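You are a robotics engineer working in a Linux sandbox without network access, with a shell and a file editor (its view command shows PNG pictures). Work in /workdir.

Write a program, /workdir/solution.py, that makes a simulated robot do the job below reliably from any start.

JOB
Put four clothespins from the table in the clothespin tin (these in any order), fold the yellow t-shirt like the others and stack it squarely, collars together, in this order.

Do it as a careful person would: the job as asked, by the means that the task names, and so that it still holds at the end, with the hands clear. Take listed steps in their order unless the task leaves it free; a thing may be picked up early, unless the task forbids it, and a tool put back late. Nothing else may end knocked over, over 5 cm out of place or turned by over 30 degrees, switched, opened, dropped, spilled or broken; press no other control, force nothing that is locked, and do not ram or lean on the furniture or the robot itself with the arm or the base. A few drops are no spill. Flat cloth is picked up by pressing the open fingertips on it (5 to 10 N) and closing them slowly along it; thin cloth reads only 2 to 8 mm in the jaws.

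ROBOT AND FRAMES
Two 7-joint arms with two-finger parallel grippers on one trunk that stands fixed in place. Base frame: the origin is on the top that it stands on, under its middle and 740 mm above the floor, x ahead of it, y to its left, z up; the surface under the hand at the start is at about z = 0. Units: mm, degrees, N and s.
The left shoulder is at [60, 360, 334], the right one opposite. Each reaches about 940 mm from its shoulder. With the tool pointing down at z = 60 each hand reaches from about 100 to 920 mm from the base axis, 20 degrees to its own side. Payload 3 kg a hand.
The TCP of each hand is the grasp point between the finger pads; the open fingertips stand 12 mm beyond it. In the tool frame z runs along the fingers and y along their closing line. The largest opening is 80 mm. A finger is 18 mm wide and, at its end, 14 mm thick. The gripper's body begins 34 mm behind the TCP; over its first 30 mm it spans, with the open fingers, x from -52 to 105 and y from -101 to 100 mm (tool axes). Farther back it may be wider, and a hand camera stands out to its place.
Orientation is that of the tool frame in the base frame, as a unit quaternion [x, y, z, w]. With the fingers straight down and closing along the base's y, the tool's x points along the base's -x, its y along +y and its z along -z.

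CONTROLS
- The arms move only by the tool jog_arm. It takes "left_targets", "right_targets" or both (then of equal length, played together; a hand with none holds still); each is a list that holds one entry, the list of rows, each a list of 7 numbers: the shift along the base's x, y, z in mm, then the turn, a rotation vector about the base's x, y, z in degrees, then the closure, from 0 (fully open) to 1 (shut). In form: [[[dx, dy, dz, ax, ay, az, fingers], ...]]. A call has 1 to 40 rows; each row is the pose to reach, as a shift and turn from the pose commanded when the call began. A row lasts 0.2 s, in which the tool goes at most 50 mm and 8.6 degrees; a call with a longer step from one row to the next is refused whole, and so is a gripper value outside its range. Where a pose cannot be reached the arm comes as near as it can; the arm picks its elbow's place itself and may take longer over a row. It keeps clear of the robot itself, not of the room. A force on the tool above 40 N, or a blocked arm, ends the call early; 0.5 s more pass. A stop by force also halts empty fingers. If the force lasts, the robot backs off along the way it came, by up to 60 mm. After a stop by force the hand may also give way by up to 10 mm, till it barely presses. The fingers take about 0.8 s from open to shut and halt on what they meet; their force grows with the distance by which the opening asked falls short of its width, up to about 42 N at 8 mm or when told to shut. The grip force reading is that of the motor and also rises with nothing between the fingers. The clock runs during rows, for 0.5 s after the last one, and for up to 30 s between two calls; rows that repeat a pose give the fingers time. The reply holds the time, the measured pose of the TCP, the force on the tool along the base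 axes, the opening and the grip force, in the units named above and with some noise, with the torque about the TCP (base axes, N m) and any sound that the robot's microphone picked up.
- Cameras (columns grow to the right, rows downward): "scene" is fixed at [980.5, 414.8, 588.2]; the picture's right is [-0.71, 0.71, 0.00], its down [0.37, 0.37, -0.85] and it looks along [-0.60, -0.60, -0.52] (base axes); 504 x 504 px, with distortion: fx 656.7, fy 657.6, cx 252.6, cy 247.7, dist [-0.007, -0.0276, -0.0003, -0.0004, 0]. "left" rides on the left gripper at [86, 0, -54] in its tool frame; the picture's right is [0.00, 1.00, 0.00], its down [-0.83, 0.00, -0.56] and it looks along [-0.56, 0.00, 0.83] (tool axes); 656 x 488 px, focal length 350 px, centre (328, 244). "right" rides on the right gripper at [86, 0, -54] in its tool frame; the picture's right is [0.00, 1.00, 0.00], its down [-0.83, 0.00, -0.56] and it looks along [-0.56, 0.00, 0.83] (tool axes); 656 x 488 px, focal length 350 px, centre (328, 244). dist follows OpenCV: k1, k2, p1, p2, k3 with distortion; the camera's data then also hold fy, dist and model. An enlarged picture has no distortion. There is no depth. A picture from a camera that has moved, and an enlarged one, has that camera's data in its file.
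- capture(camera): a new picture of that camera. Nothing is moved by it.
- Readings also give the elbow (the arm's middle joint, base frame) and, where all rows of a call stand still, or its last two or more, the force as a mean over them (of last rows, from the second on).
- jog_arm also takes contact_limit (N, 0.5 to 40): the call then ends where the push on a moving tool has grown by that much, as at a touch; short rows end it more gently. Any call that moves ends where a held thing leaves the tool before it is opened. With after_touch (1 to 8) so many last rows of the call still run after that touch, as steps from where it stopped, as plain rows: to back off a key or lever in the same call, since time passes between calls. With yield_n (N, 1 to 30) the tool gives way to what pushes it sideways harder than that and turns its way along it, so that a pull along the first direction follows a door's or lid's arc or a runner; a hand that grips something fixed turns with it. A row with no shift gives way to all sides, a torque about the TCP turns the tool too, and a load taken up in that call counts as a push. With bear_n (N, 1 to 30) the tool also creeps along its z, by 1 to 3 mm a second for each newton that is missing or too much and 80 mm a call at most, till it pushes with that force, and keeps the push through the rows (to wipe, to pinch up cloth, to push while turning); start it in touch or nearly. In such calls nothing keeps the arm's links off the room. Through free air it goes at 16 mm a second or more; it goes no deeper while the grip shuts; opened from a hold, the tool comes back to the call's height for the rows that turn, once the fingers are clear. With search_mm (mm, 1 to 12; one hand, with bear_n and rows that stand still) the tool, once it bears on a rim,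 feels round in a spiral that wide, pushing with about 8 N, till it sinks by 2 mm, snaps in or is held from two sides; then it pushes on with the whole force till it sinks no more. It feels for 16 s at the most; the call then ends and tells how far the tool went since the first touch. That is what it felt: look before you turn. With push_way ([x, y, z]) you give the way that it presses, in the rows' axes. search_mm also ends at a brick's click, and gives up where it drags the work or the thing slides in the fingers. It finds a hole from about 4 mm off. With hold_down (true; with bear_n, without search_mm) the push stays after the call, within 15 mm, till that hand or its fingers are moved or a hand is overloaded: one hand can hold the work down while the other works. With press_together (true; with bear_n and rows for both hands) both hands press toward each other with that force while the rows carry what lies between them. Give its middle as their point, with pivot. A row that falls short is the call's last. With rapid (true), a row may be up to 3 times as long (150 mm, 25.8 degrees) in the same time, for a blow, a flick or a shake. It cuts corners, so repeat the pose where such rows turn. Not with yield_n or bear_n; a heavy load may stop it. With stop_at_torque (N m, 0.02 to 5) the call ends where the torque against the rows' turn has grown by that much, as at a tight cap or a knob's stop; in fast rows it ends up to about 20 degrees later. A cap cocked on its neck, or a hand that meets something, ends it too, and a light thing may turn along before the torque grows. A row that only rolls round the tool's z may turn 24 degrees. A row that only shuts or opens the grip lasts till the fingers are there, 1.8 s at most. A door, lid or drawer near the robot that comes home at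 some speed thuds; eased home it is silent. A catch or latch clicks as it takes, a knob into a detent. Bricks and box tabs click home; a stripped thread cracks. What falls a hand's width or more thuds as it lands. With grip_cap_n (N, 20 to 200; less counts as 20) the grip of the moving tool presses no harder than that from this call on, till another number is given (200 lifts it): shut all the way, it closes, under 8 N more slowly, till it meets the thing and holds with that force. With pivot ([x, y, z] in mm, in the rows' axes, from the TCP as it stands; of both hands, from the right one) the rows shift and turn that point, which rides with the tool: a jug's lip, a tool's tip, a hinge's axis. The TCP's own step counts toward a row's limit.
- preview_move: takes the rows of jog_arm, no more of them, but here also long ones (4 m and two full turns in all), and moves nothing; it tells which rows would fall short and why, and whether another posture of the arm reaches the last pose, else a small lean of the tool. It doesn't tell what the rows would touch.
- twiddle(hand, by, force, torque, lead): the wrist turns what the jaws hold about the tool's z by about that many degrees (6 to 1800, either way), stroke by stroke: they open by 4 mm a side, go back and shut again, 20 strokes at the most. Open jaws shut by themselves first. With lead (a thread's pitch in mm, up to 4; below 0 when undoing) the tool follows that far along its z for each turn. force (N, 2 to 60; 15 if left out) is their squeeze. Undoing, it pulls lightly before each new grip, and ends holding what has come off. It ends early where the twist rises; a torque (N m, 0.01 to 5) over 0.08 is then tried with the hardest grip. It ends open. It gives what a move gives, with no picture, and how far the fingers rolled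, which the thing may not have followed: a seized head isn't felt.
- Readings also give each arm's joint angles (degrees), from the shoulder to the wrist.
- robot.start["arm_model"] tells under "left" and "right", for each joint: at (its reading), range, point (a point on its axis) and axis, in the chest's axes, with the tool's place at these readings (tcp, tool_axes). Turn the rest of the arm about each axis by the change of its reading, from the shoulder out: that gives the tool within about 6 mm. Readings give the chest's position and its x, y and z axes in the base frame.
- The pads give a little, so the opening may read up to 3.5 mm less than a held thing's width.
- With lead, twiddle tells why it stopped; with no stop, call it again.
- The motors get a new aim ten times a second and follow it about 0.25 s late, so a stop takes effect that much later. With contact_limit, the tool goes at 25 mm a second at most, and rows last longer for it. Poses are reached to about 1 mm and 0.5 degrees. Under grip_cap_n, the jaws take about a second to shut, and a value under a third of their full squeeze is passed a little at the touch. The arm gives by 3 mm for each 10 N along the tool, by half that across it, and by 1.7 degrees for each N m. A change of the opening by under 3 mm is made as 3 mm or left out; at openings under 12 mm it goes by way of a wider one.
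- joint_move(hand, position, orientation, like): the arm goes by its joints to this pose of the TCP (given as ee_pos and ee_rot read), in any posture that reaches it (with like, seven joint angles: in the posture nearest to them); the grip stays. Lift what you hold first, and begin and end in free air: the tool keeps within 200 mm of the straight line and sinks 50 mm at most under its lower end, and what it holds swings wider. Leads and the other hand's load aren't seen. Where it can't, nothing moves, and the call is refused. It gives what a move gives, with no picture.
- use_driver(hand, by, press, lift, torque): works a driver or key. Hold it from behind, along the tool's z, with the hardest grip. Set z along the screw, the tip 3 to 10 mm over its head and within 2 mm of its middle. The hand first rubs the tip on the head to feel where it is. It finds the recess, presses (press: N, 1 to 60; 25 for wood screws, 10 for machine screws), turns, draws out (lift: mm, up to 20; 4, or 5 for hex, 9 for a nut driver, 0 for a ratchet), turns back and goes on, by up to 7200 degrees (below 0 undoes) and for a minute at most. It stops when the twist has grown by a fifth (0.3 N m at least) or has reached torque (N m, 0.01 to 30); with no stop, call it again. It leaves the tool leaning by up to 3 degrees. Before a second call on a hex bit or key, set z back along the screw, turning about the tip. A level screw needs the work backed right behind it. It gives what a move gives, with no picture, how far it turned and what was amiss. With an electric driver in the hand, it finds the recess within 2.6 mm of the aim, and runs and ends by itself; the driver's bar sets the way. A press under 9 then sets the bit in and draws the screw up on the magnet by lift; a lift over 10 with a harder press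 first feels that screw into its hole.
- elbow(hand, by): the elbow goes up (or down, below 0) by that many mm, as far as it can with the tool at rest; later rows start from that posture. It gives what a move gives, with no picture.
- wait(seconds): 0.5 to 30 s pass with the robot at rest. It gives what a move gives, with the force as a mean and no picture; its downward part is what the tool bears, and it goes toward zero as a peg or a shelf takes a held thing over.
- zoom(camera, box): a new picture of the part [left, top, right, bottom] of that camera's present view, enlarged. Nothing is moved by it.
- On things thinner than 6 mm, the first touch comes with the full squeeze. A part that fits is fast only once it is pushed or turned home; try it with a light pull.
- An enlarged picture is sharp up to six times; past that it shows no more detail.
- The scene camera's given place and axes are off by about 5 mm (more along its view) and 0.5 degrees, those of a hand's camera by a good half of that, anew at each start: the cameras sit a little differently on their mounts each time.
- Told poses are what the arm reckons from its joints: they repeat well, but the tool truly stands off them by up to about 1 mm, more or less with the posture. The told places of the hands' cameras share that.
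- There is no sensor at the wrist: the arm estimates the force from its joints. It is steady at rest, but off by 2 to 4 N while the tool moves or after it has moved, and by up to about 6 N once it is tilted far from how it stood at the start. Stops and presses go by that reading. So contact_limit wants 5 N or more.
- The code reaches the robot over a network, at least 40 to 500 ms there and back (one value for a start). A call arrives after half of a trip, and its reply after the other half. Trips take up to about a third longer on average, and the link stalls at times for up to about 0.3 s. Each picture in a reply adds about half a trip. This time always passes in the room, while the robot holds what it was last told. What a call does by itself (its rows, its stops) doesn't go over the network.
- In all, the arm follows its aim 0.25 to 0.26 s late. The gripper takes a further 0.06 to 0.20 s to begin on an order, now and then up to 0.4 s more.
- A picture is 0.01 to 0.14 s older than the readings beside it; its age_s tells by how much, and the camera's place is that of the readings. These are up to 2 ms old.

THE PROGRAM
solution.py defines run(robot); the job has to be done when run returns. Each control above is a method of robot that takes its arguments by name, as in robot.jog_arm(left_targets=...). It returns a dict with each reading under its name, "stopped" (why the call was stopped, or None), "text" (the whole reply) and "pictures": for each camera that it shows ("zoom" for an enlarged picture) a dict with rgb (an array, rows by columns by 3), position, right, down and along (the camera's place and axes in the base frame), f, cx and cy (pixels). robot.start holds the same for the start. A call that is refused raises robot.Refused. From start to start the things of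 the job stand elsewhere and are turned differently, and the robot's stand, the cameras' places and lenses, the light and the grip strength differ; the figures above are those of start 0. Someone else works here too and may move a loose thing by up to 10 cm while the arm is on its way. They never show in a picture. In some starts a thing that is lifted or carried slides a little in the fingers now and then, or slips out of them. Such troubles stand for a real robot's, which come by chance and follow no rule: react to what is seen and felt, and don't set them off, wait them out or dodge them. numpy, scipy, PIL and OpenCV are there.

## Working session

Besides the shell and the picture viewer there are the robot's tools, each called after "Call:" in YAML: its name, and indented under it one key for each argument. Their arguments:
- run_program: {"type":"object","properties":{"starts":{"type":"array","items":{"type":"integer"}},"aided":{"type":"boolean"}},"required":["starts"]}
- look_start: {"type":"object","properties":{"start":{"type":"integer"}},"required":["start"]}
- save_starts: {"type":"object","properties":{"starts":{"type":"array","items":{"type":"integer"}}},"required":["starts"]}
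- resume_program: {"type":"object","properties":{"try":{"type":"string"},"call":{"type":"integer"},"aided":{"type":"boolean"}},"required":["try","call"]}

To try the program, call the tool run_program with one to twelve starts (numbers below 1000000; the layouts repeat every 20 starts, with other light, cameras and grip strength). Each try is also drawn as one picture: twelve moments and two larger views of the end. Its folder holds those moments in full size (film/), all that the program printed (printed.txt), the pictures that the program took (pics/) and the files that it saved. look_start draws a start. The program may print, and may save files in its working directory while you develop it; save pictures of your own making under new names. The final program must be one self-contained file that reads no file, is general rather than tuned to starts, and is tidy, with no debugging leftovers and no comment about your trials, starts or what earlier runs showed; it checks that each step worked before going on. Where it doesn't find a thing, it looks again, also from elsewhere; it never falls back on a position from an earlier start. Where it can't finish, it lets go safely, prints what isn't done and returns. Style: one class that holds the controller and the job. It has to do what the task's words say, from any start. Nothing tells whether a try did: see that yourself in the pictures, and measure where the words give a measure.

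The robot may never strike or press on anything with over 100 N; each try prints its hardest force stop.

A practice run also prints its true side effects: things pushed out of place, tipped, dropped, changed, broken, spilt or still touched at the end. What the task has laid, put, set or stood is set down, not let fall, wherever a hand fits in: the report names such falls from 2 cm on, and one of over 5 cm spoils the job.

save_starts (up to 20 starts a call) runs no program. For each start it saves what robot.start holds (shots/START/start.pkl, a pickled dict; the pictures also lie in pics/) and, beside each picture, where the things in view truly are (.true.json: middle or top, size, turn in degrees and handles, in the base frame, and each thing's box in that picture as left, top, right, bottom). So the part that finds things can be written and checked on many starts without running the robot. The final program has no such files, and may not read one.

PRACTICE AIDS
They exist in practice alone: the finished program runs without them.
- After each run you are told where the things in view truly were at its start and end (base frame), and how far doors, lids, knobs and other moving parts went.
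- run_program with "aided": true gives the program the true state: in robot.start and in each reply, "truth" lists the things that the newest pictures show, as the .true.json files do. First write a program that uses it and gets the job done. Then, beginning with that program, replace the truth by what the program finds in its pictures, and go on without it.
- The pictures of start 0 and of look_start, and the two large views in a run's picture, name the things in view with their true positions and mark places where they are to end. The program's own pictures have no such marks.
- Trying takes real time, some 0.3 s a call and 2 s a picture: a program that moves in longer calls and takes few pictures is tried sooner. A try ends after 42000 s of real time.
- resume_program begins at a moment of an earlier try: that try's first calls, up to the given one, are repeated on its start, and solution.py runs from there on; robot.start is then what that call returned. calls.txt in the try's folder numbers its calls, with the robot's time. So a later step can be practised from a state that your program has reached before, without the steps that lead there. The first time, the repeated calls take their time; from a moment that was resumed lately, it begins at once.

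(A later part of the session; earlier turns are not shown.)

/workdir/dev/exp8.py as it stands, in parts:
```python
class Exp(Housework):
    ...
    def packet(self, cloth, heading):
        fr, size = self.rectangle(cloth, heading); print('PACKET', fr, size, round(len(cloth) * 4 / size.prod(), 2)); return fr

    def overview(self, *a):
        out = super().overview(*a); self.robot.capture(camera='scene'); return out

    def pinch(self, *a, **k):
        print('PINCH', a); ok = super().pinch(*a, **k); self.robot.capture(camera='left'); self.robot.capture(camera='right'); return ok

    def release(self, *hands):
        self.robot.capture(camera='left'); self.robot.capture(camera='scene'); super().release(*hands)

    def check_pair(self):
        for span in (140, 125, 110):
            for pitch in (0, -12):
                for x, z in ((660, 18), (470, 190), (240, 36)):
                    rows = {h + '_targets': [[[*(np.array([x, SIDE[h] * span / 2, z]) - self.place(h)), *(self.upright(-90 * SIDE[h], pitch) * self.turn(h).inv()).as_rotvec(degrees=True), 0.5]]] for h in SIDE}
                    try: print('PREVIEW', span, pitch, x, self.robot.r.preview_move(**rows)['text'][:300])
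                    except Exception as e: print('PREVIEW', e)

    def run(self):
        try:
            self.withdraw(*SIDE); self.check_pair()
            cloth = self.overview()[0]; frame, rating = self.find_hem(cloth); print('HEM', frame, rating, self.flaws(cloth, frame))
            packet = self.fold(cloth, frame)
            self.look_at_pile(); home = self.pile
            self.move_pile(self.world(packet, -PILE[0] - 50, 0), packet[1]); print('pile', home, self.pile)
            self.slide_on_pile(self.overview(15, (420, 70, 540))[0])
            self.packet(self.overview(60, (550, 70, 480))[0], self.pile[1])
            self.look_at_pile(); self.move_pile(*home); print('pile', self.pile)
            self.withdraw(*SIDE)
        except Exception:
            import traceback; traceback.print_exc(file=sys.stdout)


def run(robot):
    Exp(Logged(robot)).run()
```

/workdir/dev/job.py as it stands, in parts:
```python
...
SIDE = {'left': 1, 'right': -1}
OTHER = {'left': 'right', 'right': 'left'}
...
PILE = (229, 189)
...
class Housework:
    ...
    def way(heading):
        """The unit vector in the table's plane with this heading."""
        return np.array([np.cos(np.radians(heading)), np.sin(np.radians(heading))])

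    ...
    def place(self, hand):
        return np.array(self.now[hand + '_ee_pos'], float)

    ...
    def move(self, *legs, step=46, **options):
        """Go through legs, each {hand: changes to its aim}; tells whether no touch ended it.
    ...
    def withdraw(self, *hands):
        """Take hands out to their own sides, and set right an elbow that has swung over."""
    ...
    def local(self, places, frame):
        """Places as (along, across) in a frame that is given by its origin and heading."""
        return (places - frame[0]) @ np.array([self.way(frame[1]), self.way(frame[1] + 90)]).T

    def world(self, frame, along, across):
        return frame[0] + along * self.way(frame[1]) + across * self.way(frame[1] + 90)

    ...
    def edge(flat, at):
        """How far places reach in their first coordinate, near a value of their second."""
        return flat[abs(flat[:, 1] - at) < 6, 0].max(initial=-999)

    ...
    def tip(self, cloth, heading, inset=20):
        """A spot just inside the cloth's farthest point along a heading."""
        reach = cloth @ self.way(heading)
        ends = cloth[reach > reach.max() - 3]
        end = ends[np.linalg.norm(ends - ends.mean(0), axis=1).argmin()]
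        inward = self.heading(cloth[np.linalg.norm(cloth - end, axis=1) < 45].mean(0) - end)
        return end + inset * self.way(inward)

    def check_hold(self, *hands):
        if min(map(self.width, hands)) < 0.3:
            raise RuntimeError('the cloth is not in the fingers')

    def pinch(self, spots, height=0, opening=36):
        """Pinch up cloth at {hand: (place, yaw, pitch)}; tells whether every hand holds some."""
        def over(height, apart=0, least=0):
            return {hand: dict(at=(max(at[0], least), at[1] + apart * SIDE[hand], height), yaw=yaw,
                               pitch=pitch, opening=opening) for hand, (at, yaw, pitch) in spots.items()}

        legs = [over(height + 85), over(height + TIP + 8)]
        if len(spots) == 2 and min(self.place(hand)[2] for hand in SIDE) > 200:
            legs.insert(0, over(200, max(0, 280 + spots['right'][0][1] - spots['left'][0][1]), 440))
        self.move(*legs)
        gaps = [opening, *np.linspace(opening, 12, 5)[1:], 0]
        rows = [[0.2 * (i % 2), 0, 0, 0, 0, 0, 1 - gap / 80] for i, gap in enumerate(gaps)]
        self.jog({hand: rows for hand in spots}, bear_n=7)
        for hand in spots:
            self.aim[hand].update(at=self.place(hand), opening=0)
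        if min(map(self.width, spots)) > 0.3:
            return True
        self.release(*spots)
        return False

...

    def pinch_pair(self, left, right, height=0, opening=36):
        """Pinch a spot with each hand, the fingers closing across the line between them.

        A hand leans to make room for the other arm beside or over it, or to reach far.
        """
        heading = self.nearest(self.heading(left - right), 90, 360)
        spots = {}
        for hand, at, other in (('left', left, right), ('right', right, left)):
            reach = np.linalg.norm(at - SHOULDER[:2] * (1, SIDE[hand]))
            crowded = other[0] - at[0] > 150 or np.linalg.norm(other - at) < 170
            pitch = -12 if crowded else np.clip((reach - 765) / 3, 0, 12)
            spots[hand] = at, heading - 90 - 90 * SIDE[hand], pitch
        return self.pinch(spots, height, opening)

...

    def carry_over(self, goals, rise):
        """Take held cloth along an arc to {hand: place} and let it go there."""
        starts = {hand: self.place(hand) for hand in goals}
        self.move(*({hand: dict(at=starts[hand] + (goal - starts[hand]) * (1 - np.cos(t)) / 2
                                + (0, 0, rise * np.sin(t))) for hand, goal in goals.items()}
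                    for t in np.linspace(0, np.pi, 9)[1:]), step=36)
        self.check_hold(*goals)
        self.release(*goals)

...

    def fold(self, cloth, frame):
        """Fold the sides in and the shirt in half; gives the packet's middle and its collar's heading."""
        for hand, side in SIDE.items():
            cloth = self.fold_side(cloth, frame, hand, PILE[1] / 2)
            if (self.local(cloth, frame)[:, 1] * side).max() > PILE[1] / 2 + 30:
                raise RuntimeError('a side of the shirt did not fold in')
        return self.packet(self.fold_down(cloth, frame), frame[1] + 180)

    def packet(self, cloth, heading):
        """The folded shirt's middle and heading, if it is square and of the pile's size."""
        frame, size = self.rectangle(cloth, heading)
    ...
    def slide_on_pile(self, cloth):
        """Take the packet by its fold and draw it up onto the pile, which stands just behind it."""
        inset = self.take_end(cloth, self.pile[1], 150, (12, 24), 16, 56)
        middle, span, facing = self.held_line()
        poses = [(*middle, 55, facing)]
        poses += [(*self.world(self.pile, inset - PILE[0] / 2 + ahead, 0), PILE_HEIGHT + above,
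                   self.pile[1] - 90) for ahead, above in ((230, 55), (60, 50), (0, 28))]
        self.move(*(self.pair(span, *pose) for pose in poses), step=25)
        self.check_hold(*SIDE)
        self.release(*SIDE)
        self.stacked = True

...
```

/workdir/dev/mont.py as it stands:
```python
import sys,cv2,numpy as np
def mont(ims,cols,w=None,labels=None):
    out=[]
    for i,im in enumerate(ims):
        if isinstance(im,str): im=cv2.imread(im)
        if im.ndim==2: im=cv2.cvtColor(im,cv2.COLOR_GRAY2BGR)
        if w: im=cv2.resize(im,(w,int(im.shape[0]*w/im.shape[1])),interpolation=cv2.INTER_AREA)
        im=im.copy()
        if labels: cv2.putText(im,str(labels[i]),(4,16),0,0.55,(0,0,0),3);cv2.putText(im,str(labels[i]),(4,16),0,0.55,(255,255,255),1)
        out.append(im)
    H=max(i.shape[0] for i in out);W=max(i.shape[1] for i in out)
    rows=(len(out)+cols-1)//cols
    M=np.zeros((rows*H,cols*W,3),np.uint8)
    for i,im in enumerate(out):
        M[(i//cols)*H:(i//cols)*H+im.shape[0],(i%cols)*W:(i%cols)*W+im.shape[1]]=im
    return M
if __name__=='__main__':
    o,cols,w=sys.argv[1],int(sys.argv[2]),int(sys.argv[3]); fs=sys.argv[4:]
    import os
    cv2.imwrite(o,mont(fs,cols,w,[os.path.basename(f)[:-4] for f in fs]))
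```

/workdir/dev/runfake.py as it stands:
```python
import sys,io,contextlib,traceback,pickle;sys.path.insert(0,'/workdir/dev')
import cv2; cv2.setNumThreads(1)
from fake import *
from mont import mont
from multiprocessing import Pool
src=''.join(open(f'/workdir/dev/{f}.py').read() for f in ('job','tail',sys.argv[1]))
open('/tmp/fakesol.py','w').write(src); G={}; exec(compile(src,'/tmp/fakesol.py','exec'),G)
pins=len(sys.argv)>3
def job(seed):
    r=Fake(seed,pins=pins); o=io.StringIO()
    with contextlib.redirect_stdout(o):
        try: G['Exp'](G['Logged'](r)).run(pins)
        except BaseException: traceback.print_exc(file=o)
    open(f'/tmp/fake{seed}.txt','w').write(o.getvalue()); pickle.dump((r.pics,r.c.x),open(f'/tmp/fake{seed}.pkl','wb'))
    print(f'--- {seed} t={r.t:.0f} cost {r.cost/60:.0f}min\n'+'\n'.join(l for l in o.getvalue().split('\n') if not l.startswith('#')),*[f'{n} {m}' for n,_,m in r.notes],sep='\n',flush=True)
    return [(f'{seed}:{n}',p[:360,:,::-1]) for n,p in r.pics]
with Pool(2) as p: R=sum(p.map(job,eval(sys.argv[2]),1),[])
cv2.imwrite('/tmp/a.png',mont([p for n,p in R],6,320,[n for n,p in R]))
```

View /tmp/a.png

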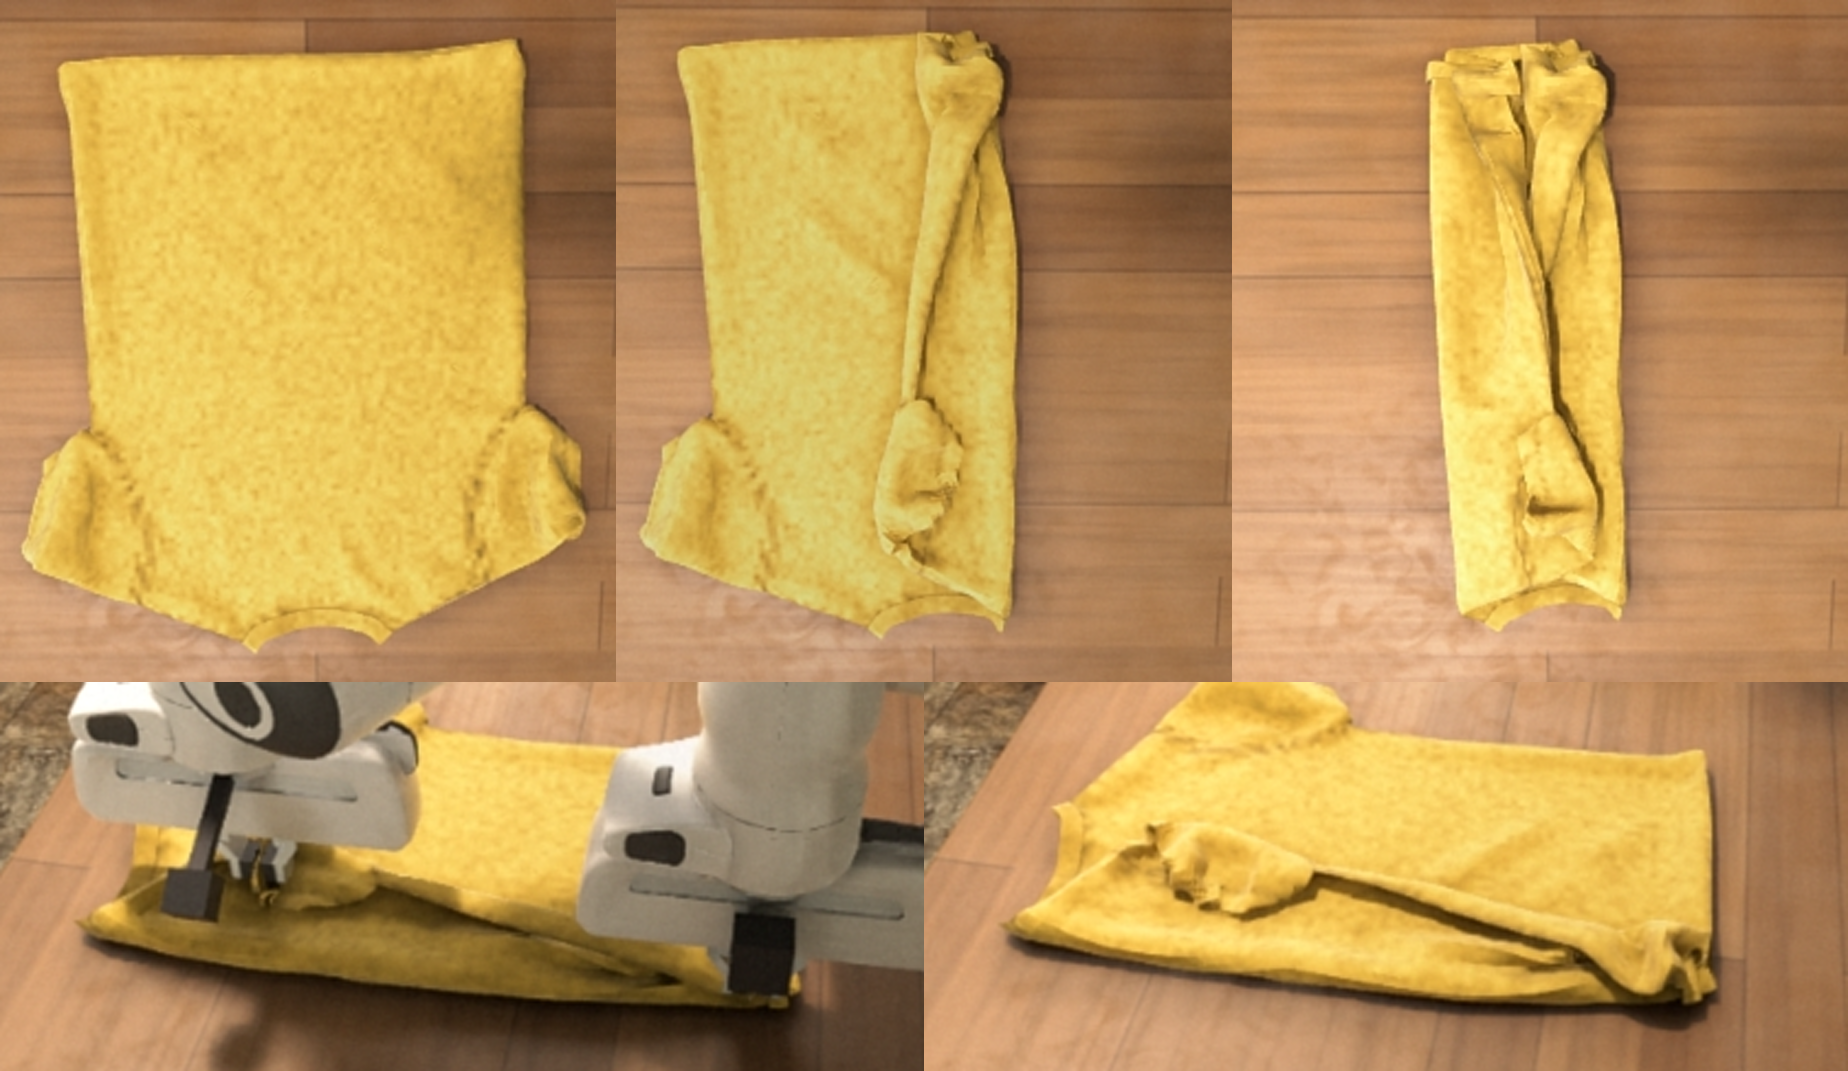

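```bash
cd /workdir
python3 - <<'E'
s=open('dev/job.py').read()
def rep(a,b,n=1):
    global s
    assert s.count(a)>=1,a
    s=s.replace(a,b)
rep('''    def pinch(self, spots, height=0, opening=36):
        """Pinch up cloth at {hand: (place, yaw, pitch)}; tells whether every hand holds some."""
''','''    def pinch(self, spots, height=0, opening=36, toward=np.zeros(2)):
        """Pinch up cloth at {hand: (place, yaw, pitch)}; tells whether every hand holds some.

        With a direction given, the finger on that side stands still and the other one gathers.
        """
''')
rep('''        rows = [[0.2 * (i % 2), 0, 0, 0, 0, 0, 1 - gap / 80] for i, gap in enumerate(gaps)]
''','''        rows = [[*(toward * (opening - max(gap, 5)) / 2 + 0.2 * (i % 2)), 0, 0, 0, 0, 1 - gap / 80]
                for i, gap in enumerate(gaps)]
''')
rep("    def pinch_pair(self, left, right, height=0, opening=36):","    def pinch_pair(self, left, right, **how):")
rep("        return self.pinch(spots, height, opening)","        return self.pinch(spots, **how)")
rep('''            crowded = other[0] - at[0] > 150 or np.linalg.norm(other - at) < 170
            pitch = -12 if crowded else np.clip((reach - 765) / 3, 0, 12)
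''','''            pitch = -12 if other[0] - at[0] > 150 else np.clip((reach - 765) / 3, 0, 12)
''')
rep('''for the other arm beside or over it''','''for the other arm over it''')
a=s.index("    def carry_over"); b=s.index("    def fold(self")
s=s[:a]+'''    def fold_over(self, crease, inward, height):
        """Take what the hands hold along arcs to its mirror place over a crease, and let it go."""
        def arc(start, angle):
            radius = (crease - start[:2]) @ inward
            return start + (*(inward * radius * (1 - np.cos(angle))),
                            (height - start[2]) * angle / np.pi + 0.72 * radius * np.sin(angle))

        self.move(*({hand: dict(at=arc(self.place(hand), angle)) for hand in SIDE}
                    for angle in np.linspace(0, np.pi, 9)[1:]), step=36)
        self.check_hold(*SIDE)
        self.release(*SIDE)

    def fold_side(self, cloth, frame, hand, crease):
        """Fold the sleeve and hem corner on a hand's side over a line this far from the middle."""
        side = SIDE[hand]
        flat = self.local(cloth, frame) * (1, side)
        inward = self.way(frame[1] - 90 * side)
        for inset in (8, 20):
            grips = {hand: self.tip(flat[abs(flat[:, 0] - 310) < 60], 90, inset + 8),
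                     OTHER[hand]: (22, self.edge(flat[:, ::-1], 22) - inset)}
            if self.pinch({each: (self.world(frame, along, side * across), frame[1], 0)
                           for each, (along, across) in grips.items()}, opening=30, toward=inward):
                self.fold_over(self.world(frame, 0, side * (crease + 4)), inward, 26)
                return self.overview(8)[0]
        raise RuntimeError('the fingers missed the side of the shirt')

    def take_end(self, cloth, heading, depth, height):
        """Gather the corners of the end from which the cloth runs along a heading, this deep."""
        frame = np.zeros(2), heading
        flat = self.local(cloth, frame)
        middle = np.median(flat[flat[:, 0] < flat[:, 0].min() + 100, 1])
        ends = [-self.edge(flat * (-1, 1), middle + 66 * side) for side in (1, -1)]
        for depth in (depth, depth + 12):
            spots = [self.world(frame, end + depth / 2 - 4, middle + 73 * side)
                     for end, side in zip(ends, (1, -1))]
            if self.pinch_pair(*sorted(spots, key=lambda spot: -spot[1]), height=height,
                               opening=depth + 8, toward=self.way(heading)):
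                return depth
        raise RuntimeError('the fingers missed the end of the shirt')

    def fold_down(self, cloth, frame):
        """Take the shoulders and bring the collar over to the hem, so that the front lies on top."""
        collar = self.local(cloth, frame)[:, 0].max()
        self.take_end(cloth, frame[1] + 180, 42, 10)
        self.fold_over(self.world(frame, collar - PILE[0] + 4, 0), -self.way(frame[1]), 36)
        return self.overview(15, (380, 70, 520))[0]

'''+s[b:]
rep("inset = self.take_end(cloth, self.pile[1], 150, (12, 24), 16, 56)","inset = self.take_end(cloth, self.pile[1], 26, 16)")
rep('''        for hand, side in SIDE.items():
            cloth = self.fold_side(cloth, frame, hand, PILE[1] / 2)
            if (self.local(cloth, frame)[:, 1] * side).max() > PILE[1] / 2 + 30:
                raise RuntimeError('a side of the shirt did not fold in')
''','''        crease = PILE[1] / 2
        for hand, side in SIDE.items():
            cloth = self.fold_side(cloth, frame, hand, crease)
            flat = self.local(cloth, frame)[:, ::-1] * (side, 1)
            reach = [self.edge(flat, along) for along in range(30, 371, 20)]
            if np.abs(np.array(reach) - crease).max() > 30:
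                raise RuntimeError('a side of the shirt did not fold in')
            crease = (crease + PILE[1] - np.median(reach)) / 2
''')
open('dev/job.py','w').write(s)
s=open('dev/exp8.py').read()
a=s.index("    def check_pair"); b=s.index("    def run(self)")
s=s[:a]+'''    def fold(self, cloth, frame):
        crease = PILE[1] / 2
        for hand, side in SIDE.items():
            cloth = self.fold_side(cloth, frame, hand, crease)
            flat = self.local(cloth, frame)[:, ::-1] * (side, 1)
            reach = [self.edge(flat, along) for along in range(30, 371, 20)]; print('REACH', crease, np.array(reach))
            crease = (crease + PILE[1] - np.median(reach)) / 2
        return self.packet(self.fold_down(cloth, frame), frame[1] + 180)

'''+s[b:]
s=s.replace("self.withdraw(*SIDE); self.check_pair()","self.withdraw(*SIDE)")
open('dev/exp8.py','w').write(s)
E
export OMP_NUM_THREADS=1; rm -f /tmp/a.png; time python3 dev/runfake.py exp6 "[0,13,16,21]" | grep -v ' gap [23]'
```

```text
--- 13 t=135 cost 20min
PACKET (array([320., -20.]), np.float64(180.0)) [232. 208.] 0.75
 true [118. 499.] [346. 712.] top 88.0 neck [306. 589.]
pile (array([573., 577.]), np.float64(178.09085083007812)) (array([599., -21.]), np.float64(180.0))
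PACKET (array([596., -33.]), np.float64(180.86805146932602)) [226. 200.] 0.84
 true [-114.  -87.] [115. 136.] top 91.0 neck [102.   7.]
pile (array([574., 560.]), np.float64(178.4088592529297)) [array([576., 577.]), np.float64(177.4100772050736), 0]

13 overstretch 32
--- 0 t=133 cost 19min
PACKET (array([280., -27.]), np.float64(180.0)) [244. 238.] 0.82
 true [-141.  402.] [133. 662.] top 47.0 neck [ 97. 578.]
pile (array([486., 477.]), np.float64(157.01129150390625)) (array([563., -29.]), np.float64(180.0))
PACKET (array([554., -33.]), np.float64(184.01417541503906)) [233. 213.] 0.9
 true [-112. -103.] [129. 132.] top 87.0 neck [115.  -4.]
pile (array([488., 466.]), np.float64(156.80140686035156)) [array([500., 469.]), np.float64(152.85810610142823), 0]

28 slack left -9 [466. 332.  19.] {'j6': -28, 'j7': -171, 'd': 354}
51 slack left -9 [432. 351.  19.] {'j6': -28, 'j7': -184, 'd': 325}
--- 16 t=23 cost 3min
Traceback (most recent call last):
  File "/workdir/dev/runfake.py", line 12, in job
    try: G['Exp'](G['Logged'](r)).run(pins)
         ~~~~~~~~~~~~~~~~~~~~~~~~~~~~^^^^^^
  File "/tmp/fakesol.py", line 908, in run
    packet = self.fold(cloth, frame)
  File "/tmp/fakesol.py", line 832, in fold
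    raise RuntimeError('a side of the shirt did not fold in')
RuntimeError: a side of the shirt did not fold in

--- 21 t=133 cost 20min
PACKET (array([313.,   1.]), np.float64(185.94686317443848)) [233. 204.] 0.87
 true [-188.  390.] [ 77. 638.] top 63.0 neck [ 40. 574.]
pile (array([486., 484.]), np.float64(154.90374755859375)) (array([597.,  30.]), np.float64(185.85601377487183))
PACKET (array([601.,  33.]), np.float64(187.59464359283447)) [226. 223.] 0.87
 true [-118. -115.] [114. 122.] top 98.0 neck [95. 19.]
pile (array([494., 479.]), np.float64(154.9164047241211)) [array([489., 482.]), np.float64(152.74276794624234), 0]

28 slack left -8 [466. 360.  19.] {'j6': -28, 'j7': -171, 'd': 352}
50 slack left -14 [441. 387.  19.] {'j6': -30, 'j7': -164, 'd': 357}
51 slack left -13 [428. 360.  19.] {'j6': -29, 'j7': -164, 'd': 356}
real	0m32.972s
user	0m51.337s
sys	0m0.192s
```

View /tmp/a.png

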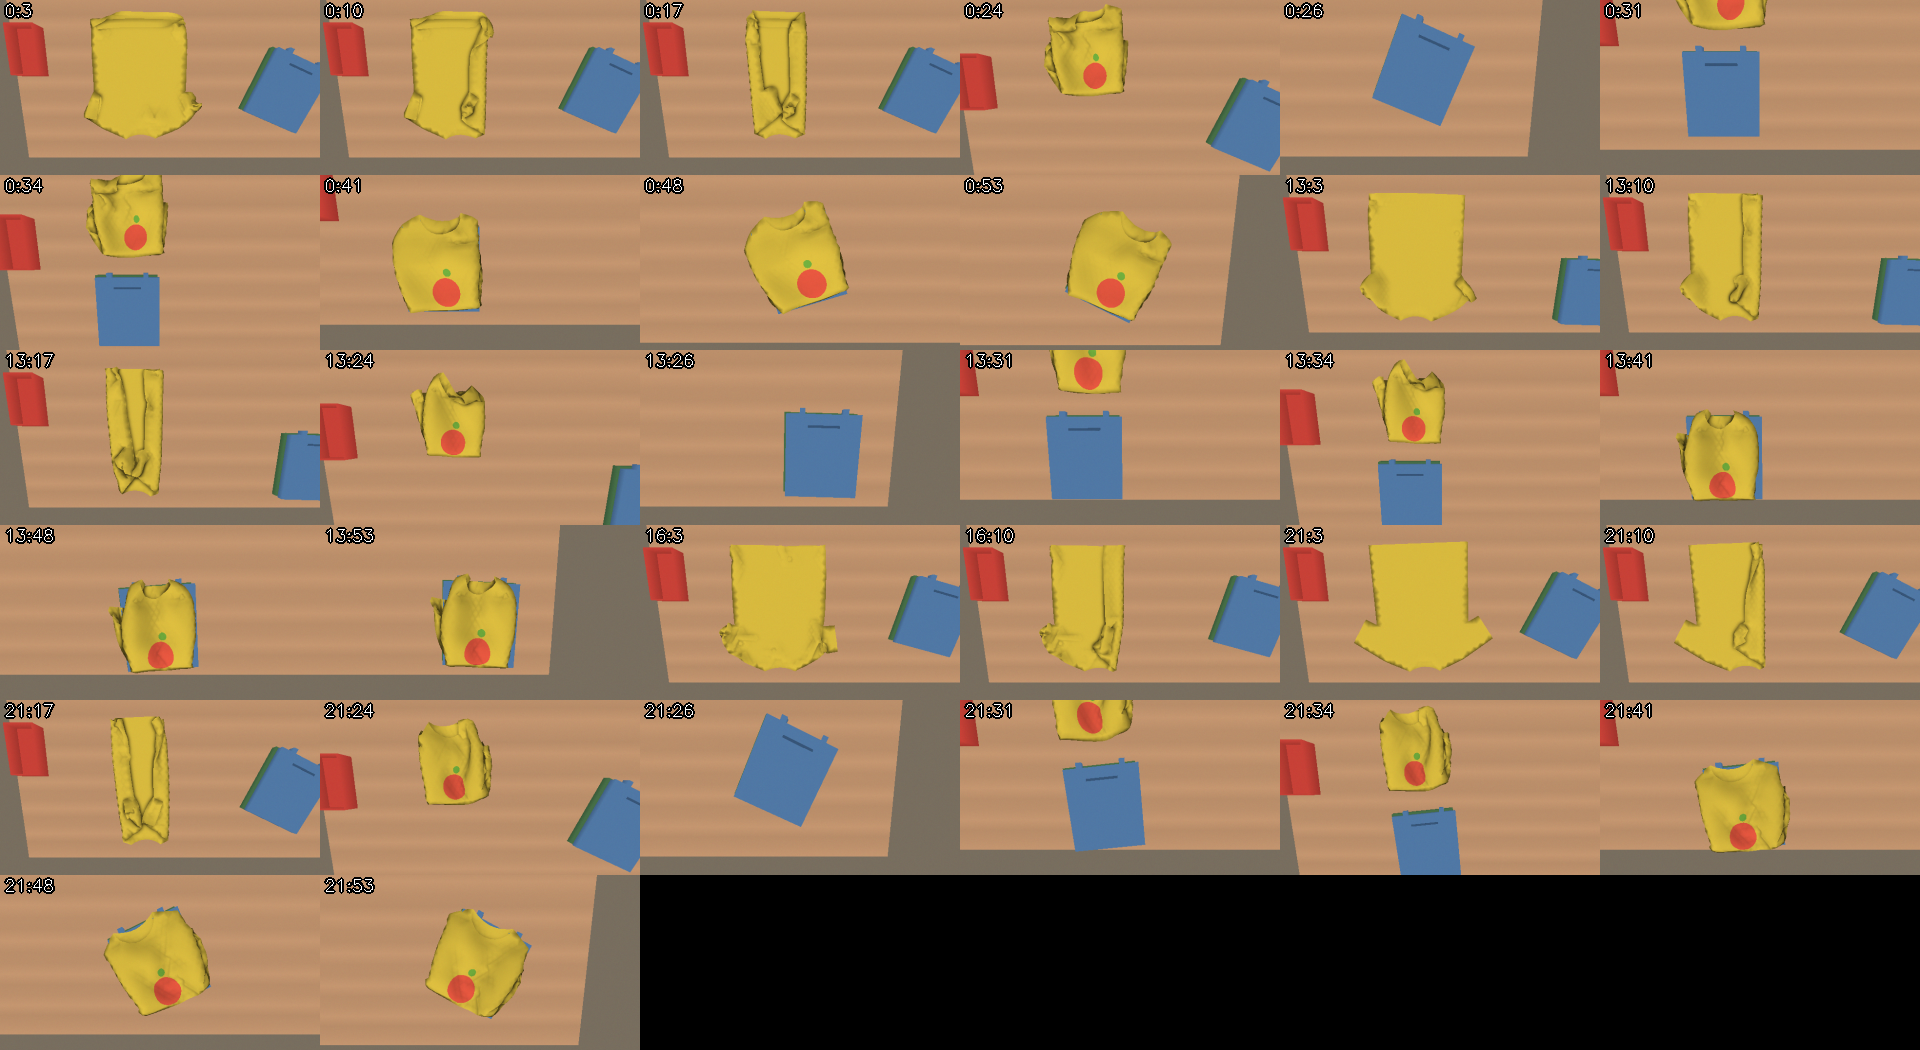

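```bash
cd /workdir; python3 - <<'E'
s=open('dev/job.py').read()
s=s.replace("def fold_over(self, crease, inward, height):","def fold_over(self, crease, inward, height, rise):").replace("+ 0.72 * radius *","+ rise * radius *").replace("inward, 26)","inward, 26, 0.7)").replace("-self.way(frame[1]), 36)","-self.way(frame[1]), 36, 0.88)")
open('dev/job.py','w').write(s)
s=open('dev/tail.py').read()
s=s.replace("[:140]","[:400]")
open('dev/tail.py','w').write(s)
E
cat dev/job.py dev/tail.py dev/exp8.py > solution.py; python3 -c "import solution"
```

```text
(no output)
```

Call:
resume_program:
  try: "008_start3"
  call: 94
  aided: true

```text
start 3: the program ran to its end; ended at 429 s after 81 calls; force stops 0; side effects: pin tin was pushed out of place; picture: runs/011_start3/film.png
truly, at the start (base frame, mm): clothespin middle [641.0, -240.0, 8.0], turned -7.0 degrees; pin tin top [379.0, -204.0, 4.0], turned 67.0 degrees; clothespin middle [647.0, -148.0, 8.0], turned 12.0 degrees; clothespin middle [630.0, -196.0, 8.0], turned 6.0 degrees; clothespin middle [512.0, -199.0, 8.0], turned 108.0 degrees; yellow t-shirt middle [489.0, 167.0, 34.0], its own corners (two of the hem, then the upper outer ends) [[558.0, 167.0, 2.0], [501.0, 167.0, 1.0], [460.0, 261.0, 1.0], [548.0, 85.0, 5.0]], the middle of its top edge [398.0, 172.0, 2.0], 21% lying open; clothespin tin middle [379.0, -204.0, 25.0], turned 67.0 degrees
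truly, at the end (base frame, mm): clothespin middle [345.0, -361.0, 12.0], turned 0.0 degrees; pin tin top [346.0, -349.0, 4.0], turned 0.0 degrees; clothespin middle [346.0, -325.0, 12.0], turned 1.0 degrees; clothespin middle [346.0, -360.0, 28.0], turned 1.0 degrees; clothespin middle [347.0, -341.0, 12.0], turned 0.0 degrees; yellow t-shirt middle [588.0, 576.0, 53.0], its own corners (two of the hem, then the upper outer ends) [[509.0, 520.0, 53.0], [494.0, 635.0, 55.0], [561.0, 610.0, 49.0], [545.0, 530.0, 49.0]], the middle of its top edge [485.0, 590.0, 49.0], 28% lying open; clothespin tin middle [346.0, -349.0, 25.0], turned 0.0 degrees; folded blue t-shirt middle [600.0, 579.0, 31.0], turned 85.0 degrees
: 78.0}
#61 release jog_arm real57 t=377.1 3r  L[705. 123. 153.] w40.2 F[-1. -2. -1.] j[ -8.  42.  34.  93. -28.  54. -49.] R[718. -22. 153.] w39.8 F[ 0. -2. -2.] j[ 21.  46.   8.  77.  -7.  58. -64.]  
#62 withdraw jog_arm real12 t=380.1 10r  L[480. 380. 270.] w40.2 F[ 0. -1. -1.] j[-35. -20.  32. 147.  13.  51. -73.] R[ 480. -380.  270.] w39.8 F[-1. -3. -2.] j[  3. -17.  -6. 147.  -2.  50. -61.]  
#63 withdraw joint_move real7 t=382.2 {'hand': 'left', 'position': [480.3, 380.2, 270.3], 'orientation': [0.501, 0.866, 0.001, 0.0], 'like': [0, -17, 0, 143, 0, 52, -60]} L[481. 380. 270.] w40.2 F[ 0. -1. -0.] j[ -1. -17.  -2. 147.  -0.  50. -62.]  
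#64 overview jog_arm real10 t=385.5 8r  L[606.  70. 396.] w40.2 F[ 1. -1. -1.] j[ 15.  29.  14.  68.   5. 106.  28.]  
#65 overview capture real2 
#66 overview capture real3 
PACKET (array([613.,  43.]), np.float64(183.57633447647095)) [213. 204.] 0.93
#67 look_at_pile jog_arm real6 t=388.7 1r  L[607.  70. 396.] w40.2 F[ 1. -1. -1.] j[ 15.  29.  14.  68.   5. 106.  28.]  
#68 look_at_pile capture real2 
#69 withdraw jog_arm real7 t=392.1 8r  L[480. 380. 269.] w40.2 F[ 0. -2. -1.] j[ -2. -17.  -1. 147.  -0.  50. -62.]  
#70 push_pile jog_arm real18 t=397.4 22r  R[ 624. -103.   81.] w77.7 F[-3. -2. -2.] j[ 13.  33.   8. 114.  47.  34.  66.]  
#71 push_pile jog_arm real65 t=401.3 15r  R[605. 134.  18.] w77.7 F[ 0. -4. -1.] j[34. 55.  8. 87. 42. 29. 86.]  
#72 push_pile jog_arm real25 t=403.2 5r  R[607. 104. 190.] w77.7 F[ 0. -2. -2.] j[32. 33.  5. 98. 38. 40. 92.]  
#73 withdraw jog_arm real17 t=408.1 19r  R[ 480. -379.  270.] w77.7 F[-0. -2. -2.] j[  1. -17.  -3. 147.  -2.  50. -62.]  
#74 look_at_pile jog_arm real8 t=410.6 8r  L[607. 241. 396.] w40.2 F[-1. -2.  0.] j[  4.  17.   9.  84.   2. 103.  13.]  
#75 look_at_pile capture real2 
#76 push_pile jog_arm real14 t=415.0 14r  L[608.  98.  80.] w79.9 F[ 0. -1.  1.] j[ 18.  42.  16.  97. -38.  68. -32.]  
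#77 push_pile jog_arm real99 t=420.4 22r  L[567. 472.  19.] w79.9 F[-0. -1. -1.] j[ -6.  32.  -2. 127. -64.  32. -42.]  
#78 push_pile jog_arm real22 t=422.3 5r  L[567. 440. 190.] w79.9 F[ 0. -2. -2.] j[ -7.   7.   4. 134. -44.  46. -61.]  
#79 look_at_pile jog_arm real9 t=425.7 12r  L[606. 578. 396.] w79.9 F[ 1. -2. -2.] j[-14.  22.  -6.  77.  -6. 104. -20.]  
#80 look_at_pile capture real3 
pile (array([576., 579.]), np.float64(175.60128784179688))
#81 withdraw jog_arm real7 t=428.9 8r  L[480. 380. 270.] w79.9 F[-0. -2. -0.] j[ -5. -17.   2. 147.   0.  50. -63.]
```

```bash
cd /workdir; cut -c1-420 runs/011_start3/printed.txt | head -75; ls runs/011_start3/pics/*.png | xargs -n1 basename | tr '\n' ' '
```

```text
#1 withdraw jog_arm real10 t=243.0 9r  L[479. 380. 269.] w39.8 F[ 0. -2. -0.] j[ 12. -18. -15. 148.  -6.  50. -59.] R[ 480. -379.  270.] w40.0 F[-1. -2.  1.] j[-37. -20.  34. 147.  15.  52. -74.]  
#2 withdraw joint_move real8 t=245.2 {'hand': 'right', 'position': [480.2, -379.2, 269.7], 'orientation': [-0.498, 0.867, 0.001, 0.0], 'like': [0, -17, 0, 143, 0, 52, -60]} R[ 480. -379.  270.] w40.0 F[ 1. -1. -1.] j[ -1. -17.  -2. 147.  -1.  50. -62.]  
#3 overview jog_arm real15 t=248.1 9r  L[536.  70. 506.] w39.8 F[-0. -1. -2.] j[ 23.  18.   5.  67.  11. 117.  31.]  
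#4 overview capture real3 
#5 overview capture real4 
HEM (array([235.,  22.]), np.float64(1.0)) 1.0458288 (np.float64(-4.8462507688447545), np.float64(9.947865264761191), np.float64(7.7167797409816785))
PINCH ({'left': (array([561., 219.]), np.float64(1.0), 0), 'right': (array([255., 172.]), np.float64(1.0), 0)},)
#6 pinch jog_arm real37 t=256.1 20r  L[561. 218.  19.] w29.8 F[-0. -2.  0.] j[ 20.  31.  -4. 131.   6.  18.  12.] R[254. 172.  20.] w30.2 F[-1. -2.  1.] j[ 46.  38.  22. 120. -30.  27.  90.]  
#7 pinch jog_arm real46 t=258.2 6r {'bear_n': 7} L[563. 207.  16.] w4.3 F[-1. -1.  6.] j[ 21.  32.  -3. 130.   6.  18.  13.] R[255. 161.  15.] w3.1 F[-3.  0.  8.] j[ 46.  38.  21. 122. -31.  25.  90.]  
#8 pinch capture real13 
#9 pinch capture real18 
#10 fold_over jog_arm real66 t=261.9 8r  L[565.  45.  23.] w4.2 F[-0. -0.  2.] j[ 35.  38.  -2. 115.   4.  28.  30.] R[257.  79.  23.] w3.1 F[-2. -1.  0.] j[ 41.  29.  20. 137. -31.  19.  88.]  
#11 release capture real10 own [[257, -135, 2], [253, 88, 7], [585, 47, 16], [603, -185, 10]] neck [657.0, 30.0, 2.0] open 0.72 {'centre': [466.0, 3.0, 6.0], 'corners': [[603.0, -185.0, 10.0], [643.0, 108.0, 10.0], [239.0, 106.0, 14.0], [257.0, -135.0, 2.0]], 'top_z': 38.0}
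#12 release capture real12 own [[257, -135, 2], [253, 88, 7], [585, 48, 16], [603, -185, 10]] neck [657.0, 30.0, 2.0] open 0.72 {'centre': [466.0, 3.0, 6.0], 'corners': [[603.0, -185.0, 10.0], [643.0, 108.0, 10.0], [239.0, 106.0, 14.0], [257.0, -135.0, 2.0]], 'top_z': 38.0}
#13 release jog_arm real40 t=265.1 3r  L[566.  47. 110.] w40.2 F[ 0. -0. -2.] j[ 36.  27.  -4. 118.   2.  36.  31.] R[256.  81. 111.] w40.0 F[ 0. -2. -2.] j[ 32.  15.  32. 140. -18.  28.  78.]  
#14 withdraw jog_arm real14 t=268.6 12r  L[480. 380. 270.] w40.2 F[-0. -2.  0.] j[ 14. -18. -16. 147.  -6.  50. -57.] R[ 480. -380.  270.] w40.0 F[ 1. -1. -0.] j[  4. -17.  -6. 147.  -2.  50. -61.]  
#15 overview jog_arm real12 t=272.1 9r  L[537.  71. 506.] w40.2 F[-1. -2. -2.] j[ 24.  18.   3.  67.  10. 116.  30.]  
#16 overview capture real3 
#17 overview capture real4 
REACH 94.5 [101.  99. 102. 104. 106. 105. 105. 103. 102. 102. 100.  99.  99.  99.  98.  98.  98.  93.]
PINCH ({'right': (array([ 580., -174.]), np.float64(1.0), 0), 'left': (array([ 260., -128.]), np.float64(1.0), 0)},)
#18 pinch jog_arm real55 t=279.6 17r  L[ 260. -129.   20.] w30.5 F[-1. -0. -1.] j[ 56.  32.  10. 129. -14.  20.  79.] R[ 580. -174.   20.] w30.2 F[-1. -2. -1.] j[ 17.  34.   2. 124.  -3.  23.  21.]  
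#19 pinch jog_arm real41 t=281.7 6r {'bear_n': 7} L[ 260. -119.   16.] w2.2 F[-1. -4.  7.] j[ 56.  32.   9. 131. -15.  18.  79.] R[ 581. -162.   15.] w4.1 F[-2. -5.  9.] j[ 19.  35.   2. 123.  -3.  22.  22.]  
#20 pinch capture real9 own [[265, -120, 2], [242, 85, 18], [584, 55, 24], [598, -162, 0]] neck [657.0, 31.0, 2.0] open 0.72 {'centre': [465.0, 6.0, 6.0], 'corners': [[606.0, -165.0, 6.0], [645.0, 110.0, 9.0], [235.0, 110.0, 16.0], [250.0, -119.0, 2.0]], 'top_z': 34.0}
#21 pinch capture real12 
#22 fold_over jog_arm real96 t=286.1 10r  L[258. -24.  23.] w2.2 F[ 0. -1.  1.] j[ 51.  23.   8. 147. -15.  11.  75.] R[577.  28.  22.] w4.1 F[ 2. -2.  1.] j[ 33.  44.   4. 103.  -4.  34.  38.]  
#23 release capture real20 own [[263, -25, 9], [242, 85, 18], [584, 56, 23], [593, 27, 7]] neck [658.0, 33.0, 2.0] open 0.53 {'centre': [465.0, 32.0, 7.0], 'corners': [[660.0, -42.0, 4.0], [644.0, 112.0, 9.0], [235.0, 110.0, 15.0], [242.0, -59.0, 3.0]], 'top_z': 38.0}
#24 release capture real24 
#25 release jog_arm real63 t=289.3 3r  L[258. -27. 110.] w40.2 F[-0. -2. -1.] j[ 45.   7.  17. 150.  -5.  23.  68.] R[577.  27. 110.] w40.0 F[ 1. -1. -1.] j[ 33.  34.   4. 105.  -4.  41.  38.]  
#26 withdraw jog_arm real34 t=293.1 11r  L[480. 381. 270.] w40.2 F[-0. -2. -1.] j[ 24. -19. -26. 147. -11.  50. -54.] R[ 481. -380.  270.] w40.0 F[ 0. -2. -2.] j[  5. -17.  -8. 147.  -3.  50. -60.]  
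#27 withdraw joint_move real10 t=294.9 {'hand': 'left', 'position': [480.1, 380.6, 270.5], 'orientation': [0.501, 0.865, 0.002, 0.003], 'like': [0, -17, 0, 143, 0, 52, -60]} L[480. 381. 271.] w40.2 F[-1. -2. -1.] j[ -0. -18.  -2. 147.  -1.  50. -62.]  
#28 overview jog_arm real17 t=298.4 9r  L[537.  71. 506.] w40.2 F[-1. -2. -0.] j[ 13.  18.  18.  68.   7. 116.  33.]  
#29 overview capture real4 
#30 overview capture real5 
REACH 91.52977592352373 [105. 103. 104. 102. 100. 101.  99.  97.  96.  94.  91.  89.  87.  88.  88.  86.  87.  87.]
PINCH ({'left': (array([637., 107.]), np.float64(-86.69779718798321), np.float64(0.0)), 'right': (array([645., -39.]), np.float64(93.30220281201679), np.float64(0.0))},)
#31 pinch jog_arm real46 t=305.5 18r  L[636. 107.  30.] w49.1 F[ 0. -1.  0.] j[  6.  43.  18. 106. -22.  34. -49.] R[645. -39.  30.] w49.0 F[-1. -2. -1.] j[ 26.  46.   3.  98.  -4.  37. -62.]  
#32 pinch jog_arm real66 t=308.1 6r {'bear_n': 7} L[615. 106.  20.] w2.7 F[ 1. -1.  5.] j[  6.  42.  18. 111. -24.  31. -47.] R[623. -40.  21.] w3.6 F[ 1. -1.  1.] j[ 27.  44.   3. 102.  -4.  34. -61.]  
#33 pinch capture real13 
#34 pinch capture real17 
#35 fold_over jog_arm real109 t=313.6 16r  L[266. 100.  34.] w2.2 F[-1. -1.  2.] j[ 25.  15.  15. 162. -47.   5.  -0.] R[264. -46.  35.] w3.4 F[-2. -1.  2.] j[ 45.  16.   8. 158. -19.   6. -22.]  
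#36 release capture real13 own [[254, -33, 13], [239, 80, 19], [296, 62, 6], [291, -20, 7]] neck [295.0, 32.0, 32.0] open 0.26 {'centre': [331.0, 29.0, 13.0], 'corners': [[429.0, -62.0, 17.0], [421.0, 127.0, 18.0], [247.0, 126.0, 7.0], [260.0, -78.0, 11.0]], 'top_z': 46.0}
#37 release capture real20 own [[254, -33, 13], [239, 80, 19], [296, 62, 6], [291, -20, 7]] neck [295.0, 32.0, 33.0] open 0.26 {'centre': [331.0, 29.0, 13.0], 'corners': [[429.0, -62.0, 17.0], [421.0, 127.0, 18.0], [247.0, 126.0, 7.0], [260.0, -78.0, 11.0]], 'top_z': 46.0}
#38 release jog_arm real226 t=322.4 3r  L[267. 100. 121.] w40.3 F[ 0. -1. -0.] j[ 13. -11.  44. 168.  22.  22. -50.] R[265. -46. 120.] w40.5 F[-2. -1. -2.] j[ 36.  -3.  22. 161.   3.  22. -38.]  
#39 withdraw jog_arm real20 t=326.0 10r  L[479. 379. 270.] w40.3 F[-1. -2. -1.] j[-15. -18.  12. 147.   5.  50. -67.] R[ 479. -379.  270.] w40.5 F[-1. -1. -1.] j[  8. -18. -11. 147.  -4.  50. -60.]  
#40 overview jog_arm real13 t=329.5 9r  L[437.  71. 436.] w40.3 F[-1. -1. -0.] j[ -9.  -3.  40. 104.  14.  99.  30.]  
#41 overview capture real3 
#42 overview capture real4 
PACKET (array([329.,  27.]), np.float64(182.29061007499695)) [195. 205.] 0.95
#43 look_at_pile jog_arm real20 t=334.7 11r  L[586. 518. 396.] w40.3 F[ 1. -2. -1.] j[-27.  14.  14.  88.  -9. 102. -12.]  
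#44 look_at_pile capture real3 
#45 push_pile jog_arm real21 t=339.9 14r  L[578. 725.  80.] w79.9 F[-0. -2.  0.] j[-43.  46.   3.  87.  20.  70.  36.]  
#46 push_pile jog_arm real50 t=347.4 33r  L[604. 144.  19.] w79.9 F[ 1. -0. -2.] j[ -4.  40.  24. 119.  44.  20.  64.]  
#47 push_pile jog_arm real14 t=350.1 5r  L[603. 175. 189.] w79.9 F[-0. -1. -2.] j[ -9.  15.  23. 126.  39.  38.  75.]  
#48 look_at_pile jog_arm real16 t=353.5 12r  L[606.  70. 395.] w79.9 F[ 1. -1. -1.] j[  4.  31.  30.  68.  -2. 105.  33.]  
#49 look_at_pile capture real3 
pile (array([572., 577.]), np.float64(177.79740142822266)) (array([624.,  43.]), np.float64(184.76364183425903))
#50 withdraw jog_arm real13 t=356.9 8r  L[480. 379. 271.] w79.9 F[-0. -1. -0.] j[-20. -18.  17. 147.   7.  50. -68.]  
#51 overview jog_arm real9 t=359.6 8r  L[477.  70. 455.] w79.9 F[-1. -1. -1.] j[ -9.   6.  41.  93.   9. 103.  33.]  
#52 overview capture real2 
#53 overview capture real4 
PINCH ({'left': (array([411., 107.]), np.float64(-87.9718468745861), np.float64(0.0)), 'right': (array([416., -39.]), np.float64(92.0281531254139), np.float64(0.0))},)
#54 pinch jog_arm real46 t=366.2 18r  L[411. 108.  36.] w34.0 F[-1. -2.  0.] j[  6.  23.  23. 146. -35.  15. -26.] R[416. -40.  36.] w34.4 F[ 0. -2. -0.] j[ 34.  24.   6. 139. -10.  17. -42.]  
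#55 pinch jog_arm real60 t=368.4 6r {'bear_n': 7} L[397. 106.  26.] w6.2 F[ 2. -1.  2.] j[ 10.  24.  20. 148. -38.  13. -23.] R[403. -39.  24.] w4.8 F[ 2. -0.  3.] j[ 36.  26.   5. 141. -11.  14. -40.]  
#56 pinch capture real14 own [[251, -30, 17], [238, 77, 20], [296, 62, 7], [290, -18, 8]] neck [302.0, 34.0, 34.0] open 0.24 {'centre': [329.0, 29.0, 13.0], 'corners': [[418.0, -58.0, 8.0], [410.0, 127.0, 3.0], [246.0, 126.0, 7.0], [258.0, -77.0, 9.0]], 'top_z': 56.0}
#57 pinch capture real21 
#58 slide_on_pile jog_arm real134 t=373.9 16r  L[706. 124.  70.] w5.2 F[-2. -1.  3.] j[ -2.  48.  26.  92. -26.  47. -51.] R[718. -23.  68.] w4.8 F[-2. -0.  0.] j[ 22.  54.   8.  76.  -8.  51. -64.]  
#59 release capture real16 
#60 release capture real21 own [[556, -27, 54], [524, 84, 55], [593, 69, 49], [590, -13, 49]] neck [522.0, 38.0, 49.0] open 0.28 {'centre': [626.0, 40.0, 53.0], 'corners': [[726.0, -43.0, 54.0], [706.0, 143.0, 52.0], [527.0, 127.0, 44.0], [536.0, -67.0, 40.0]], 'top_z': 78.0}
#61 release jog_arm real57 t=377.1 3r  L[705. 123. 153.] w40.2 F[-1. -2. -1.] j[ -8.  42.  34.  93. -28.  54. -49.] R[718. -22. 153.] w39.8 F[ 0. -2. -2.] j[ 21.  46.   8.  77.  -7.  58. -64.]  
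#62 withdraw jog_arm real12 t=380.1 10r  L[480. 380. 270.] w40.2 F[ 0. -1. -1.] j[-35. -20.  32. 147.  13.  51. -73.] R[ 480. -380.  270.] w39.8 F[-1. -3. -2.] j[  3. -17.  -6. 147.  -2.  50. -61.]  
#63 withdraw joint_move real7 t=382.2 {'hand': 'left', 'position': [480.3, 380.2, 270.3], 'orientation': [0.501, 0.866, 0.001, 0.0], 'like': [0, -17, 0, 143, 0, 52, -60]} L[481. 380. 270.] w40.2 F[ 0. -1. -0.] j[ -1. -17.  -2. 147.  -0.  50. -62.]  
#64 overview jog_arm real10 t=385.5 8r  L[606.  70. 396.] w40.2 F[ 1. -1. -1.] j[ 15.  29.  14.  68.   5. 106.  28.]  
#65 overview capture real2 
#66 overview capture real3 
128_left.png 129_scene.png 132_left.png 133_right.png 135_left.png 137_scene.png 141_left.png 142_scene.png 145_left.png 146_right.png 148_left.png 149_scene.png 154_left.png 155_scene.png 158_left.png 159_right.png 161_left.png 162_scene.png 166_left.png 167_scene.png 169_left.png 175_left.png 178_left.png 179_scene.png 182_left.png 183_right.png 185_left.png 186_scene.png 191_left.png 192_scene.png 194_left.png 202_left.png 207_left.png 
```

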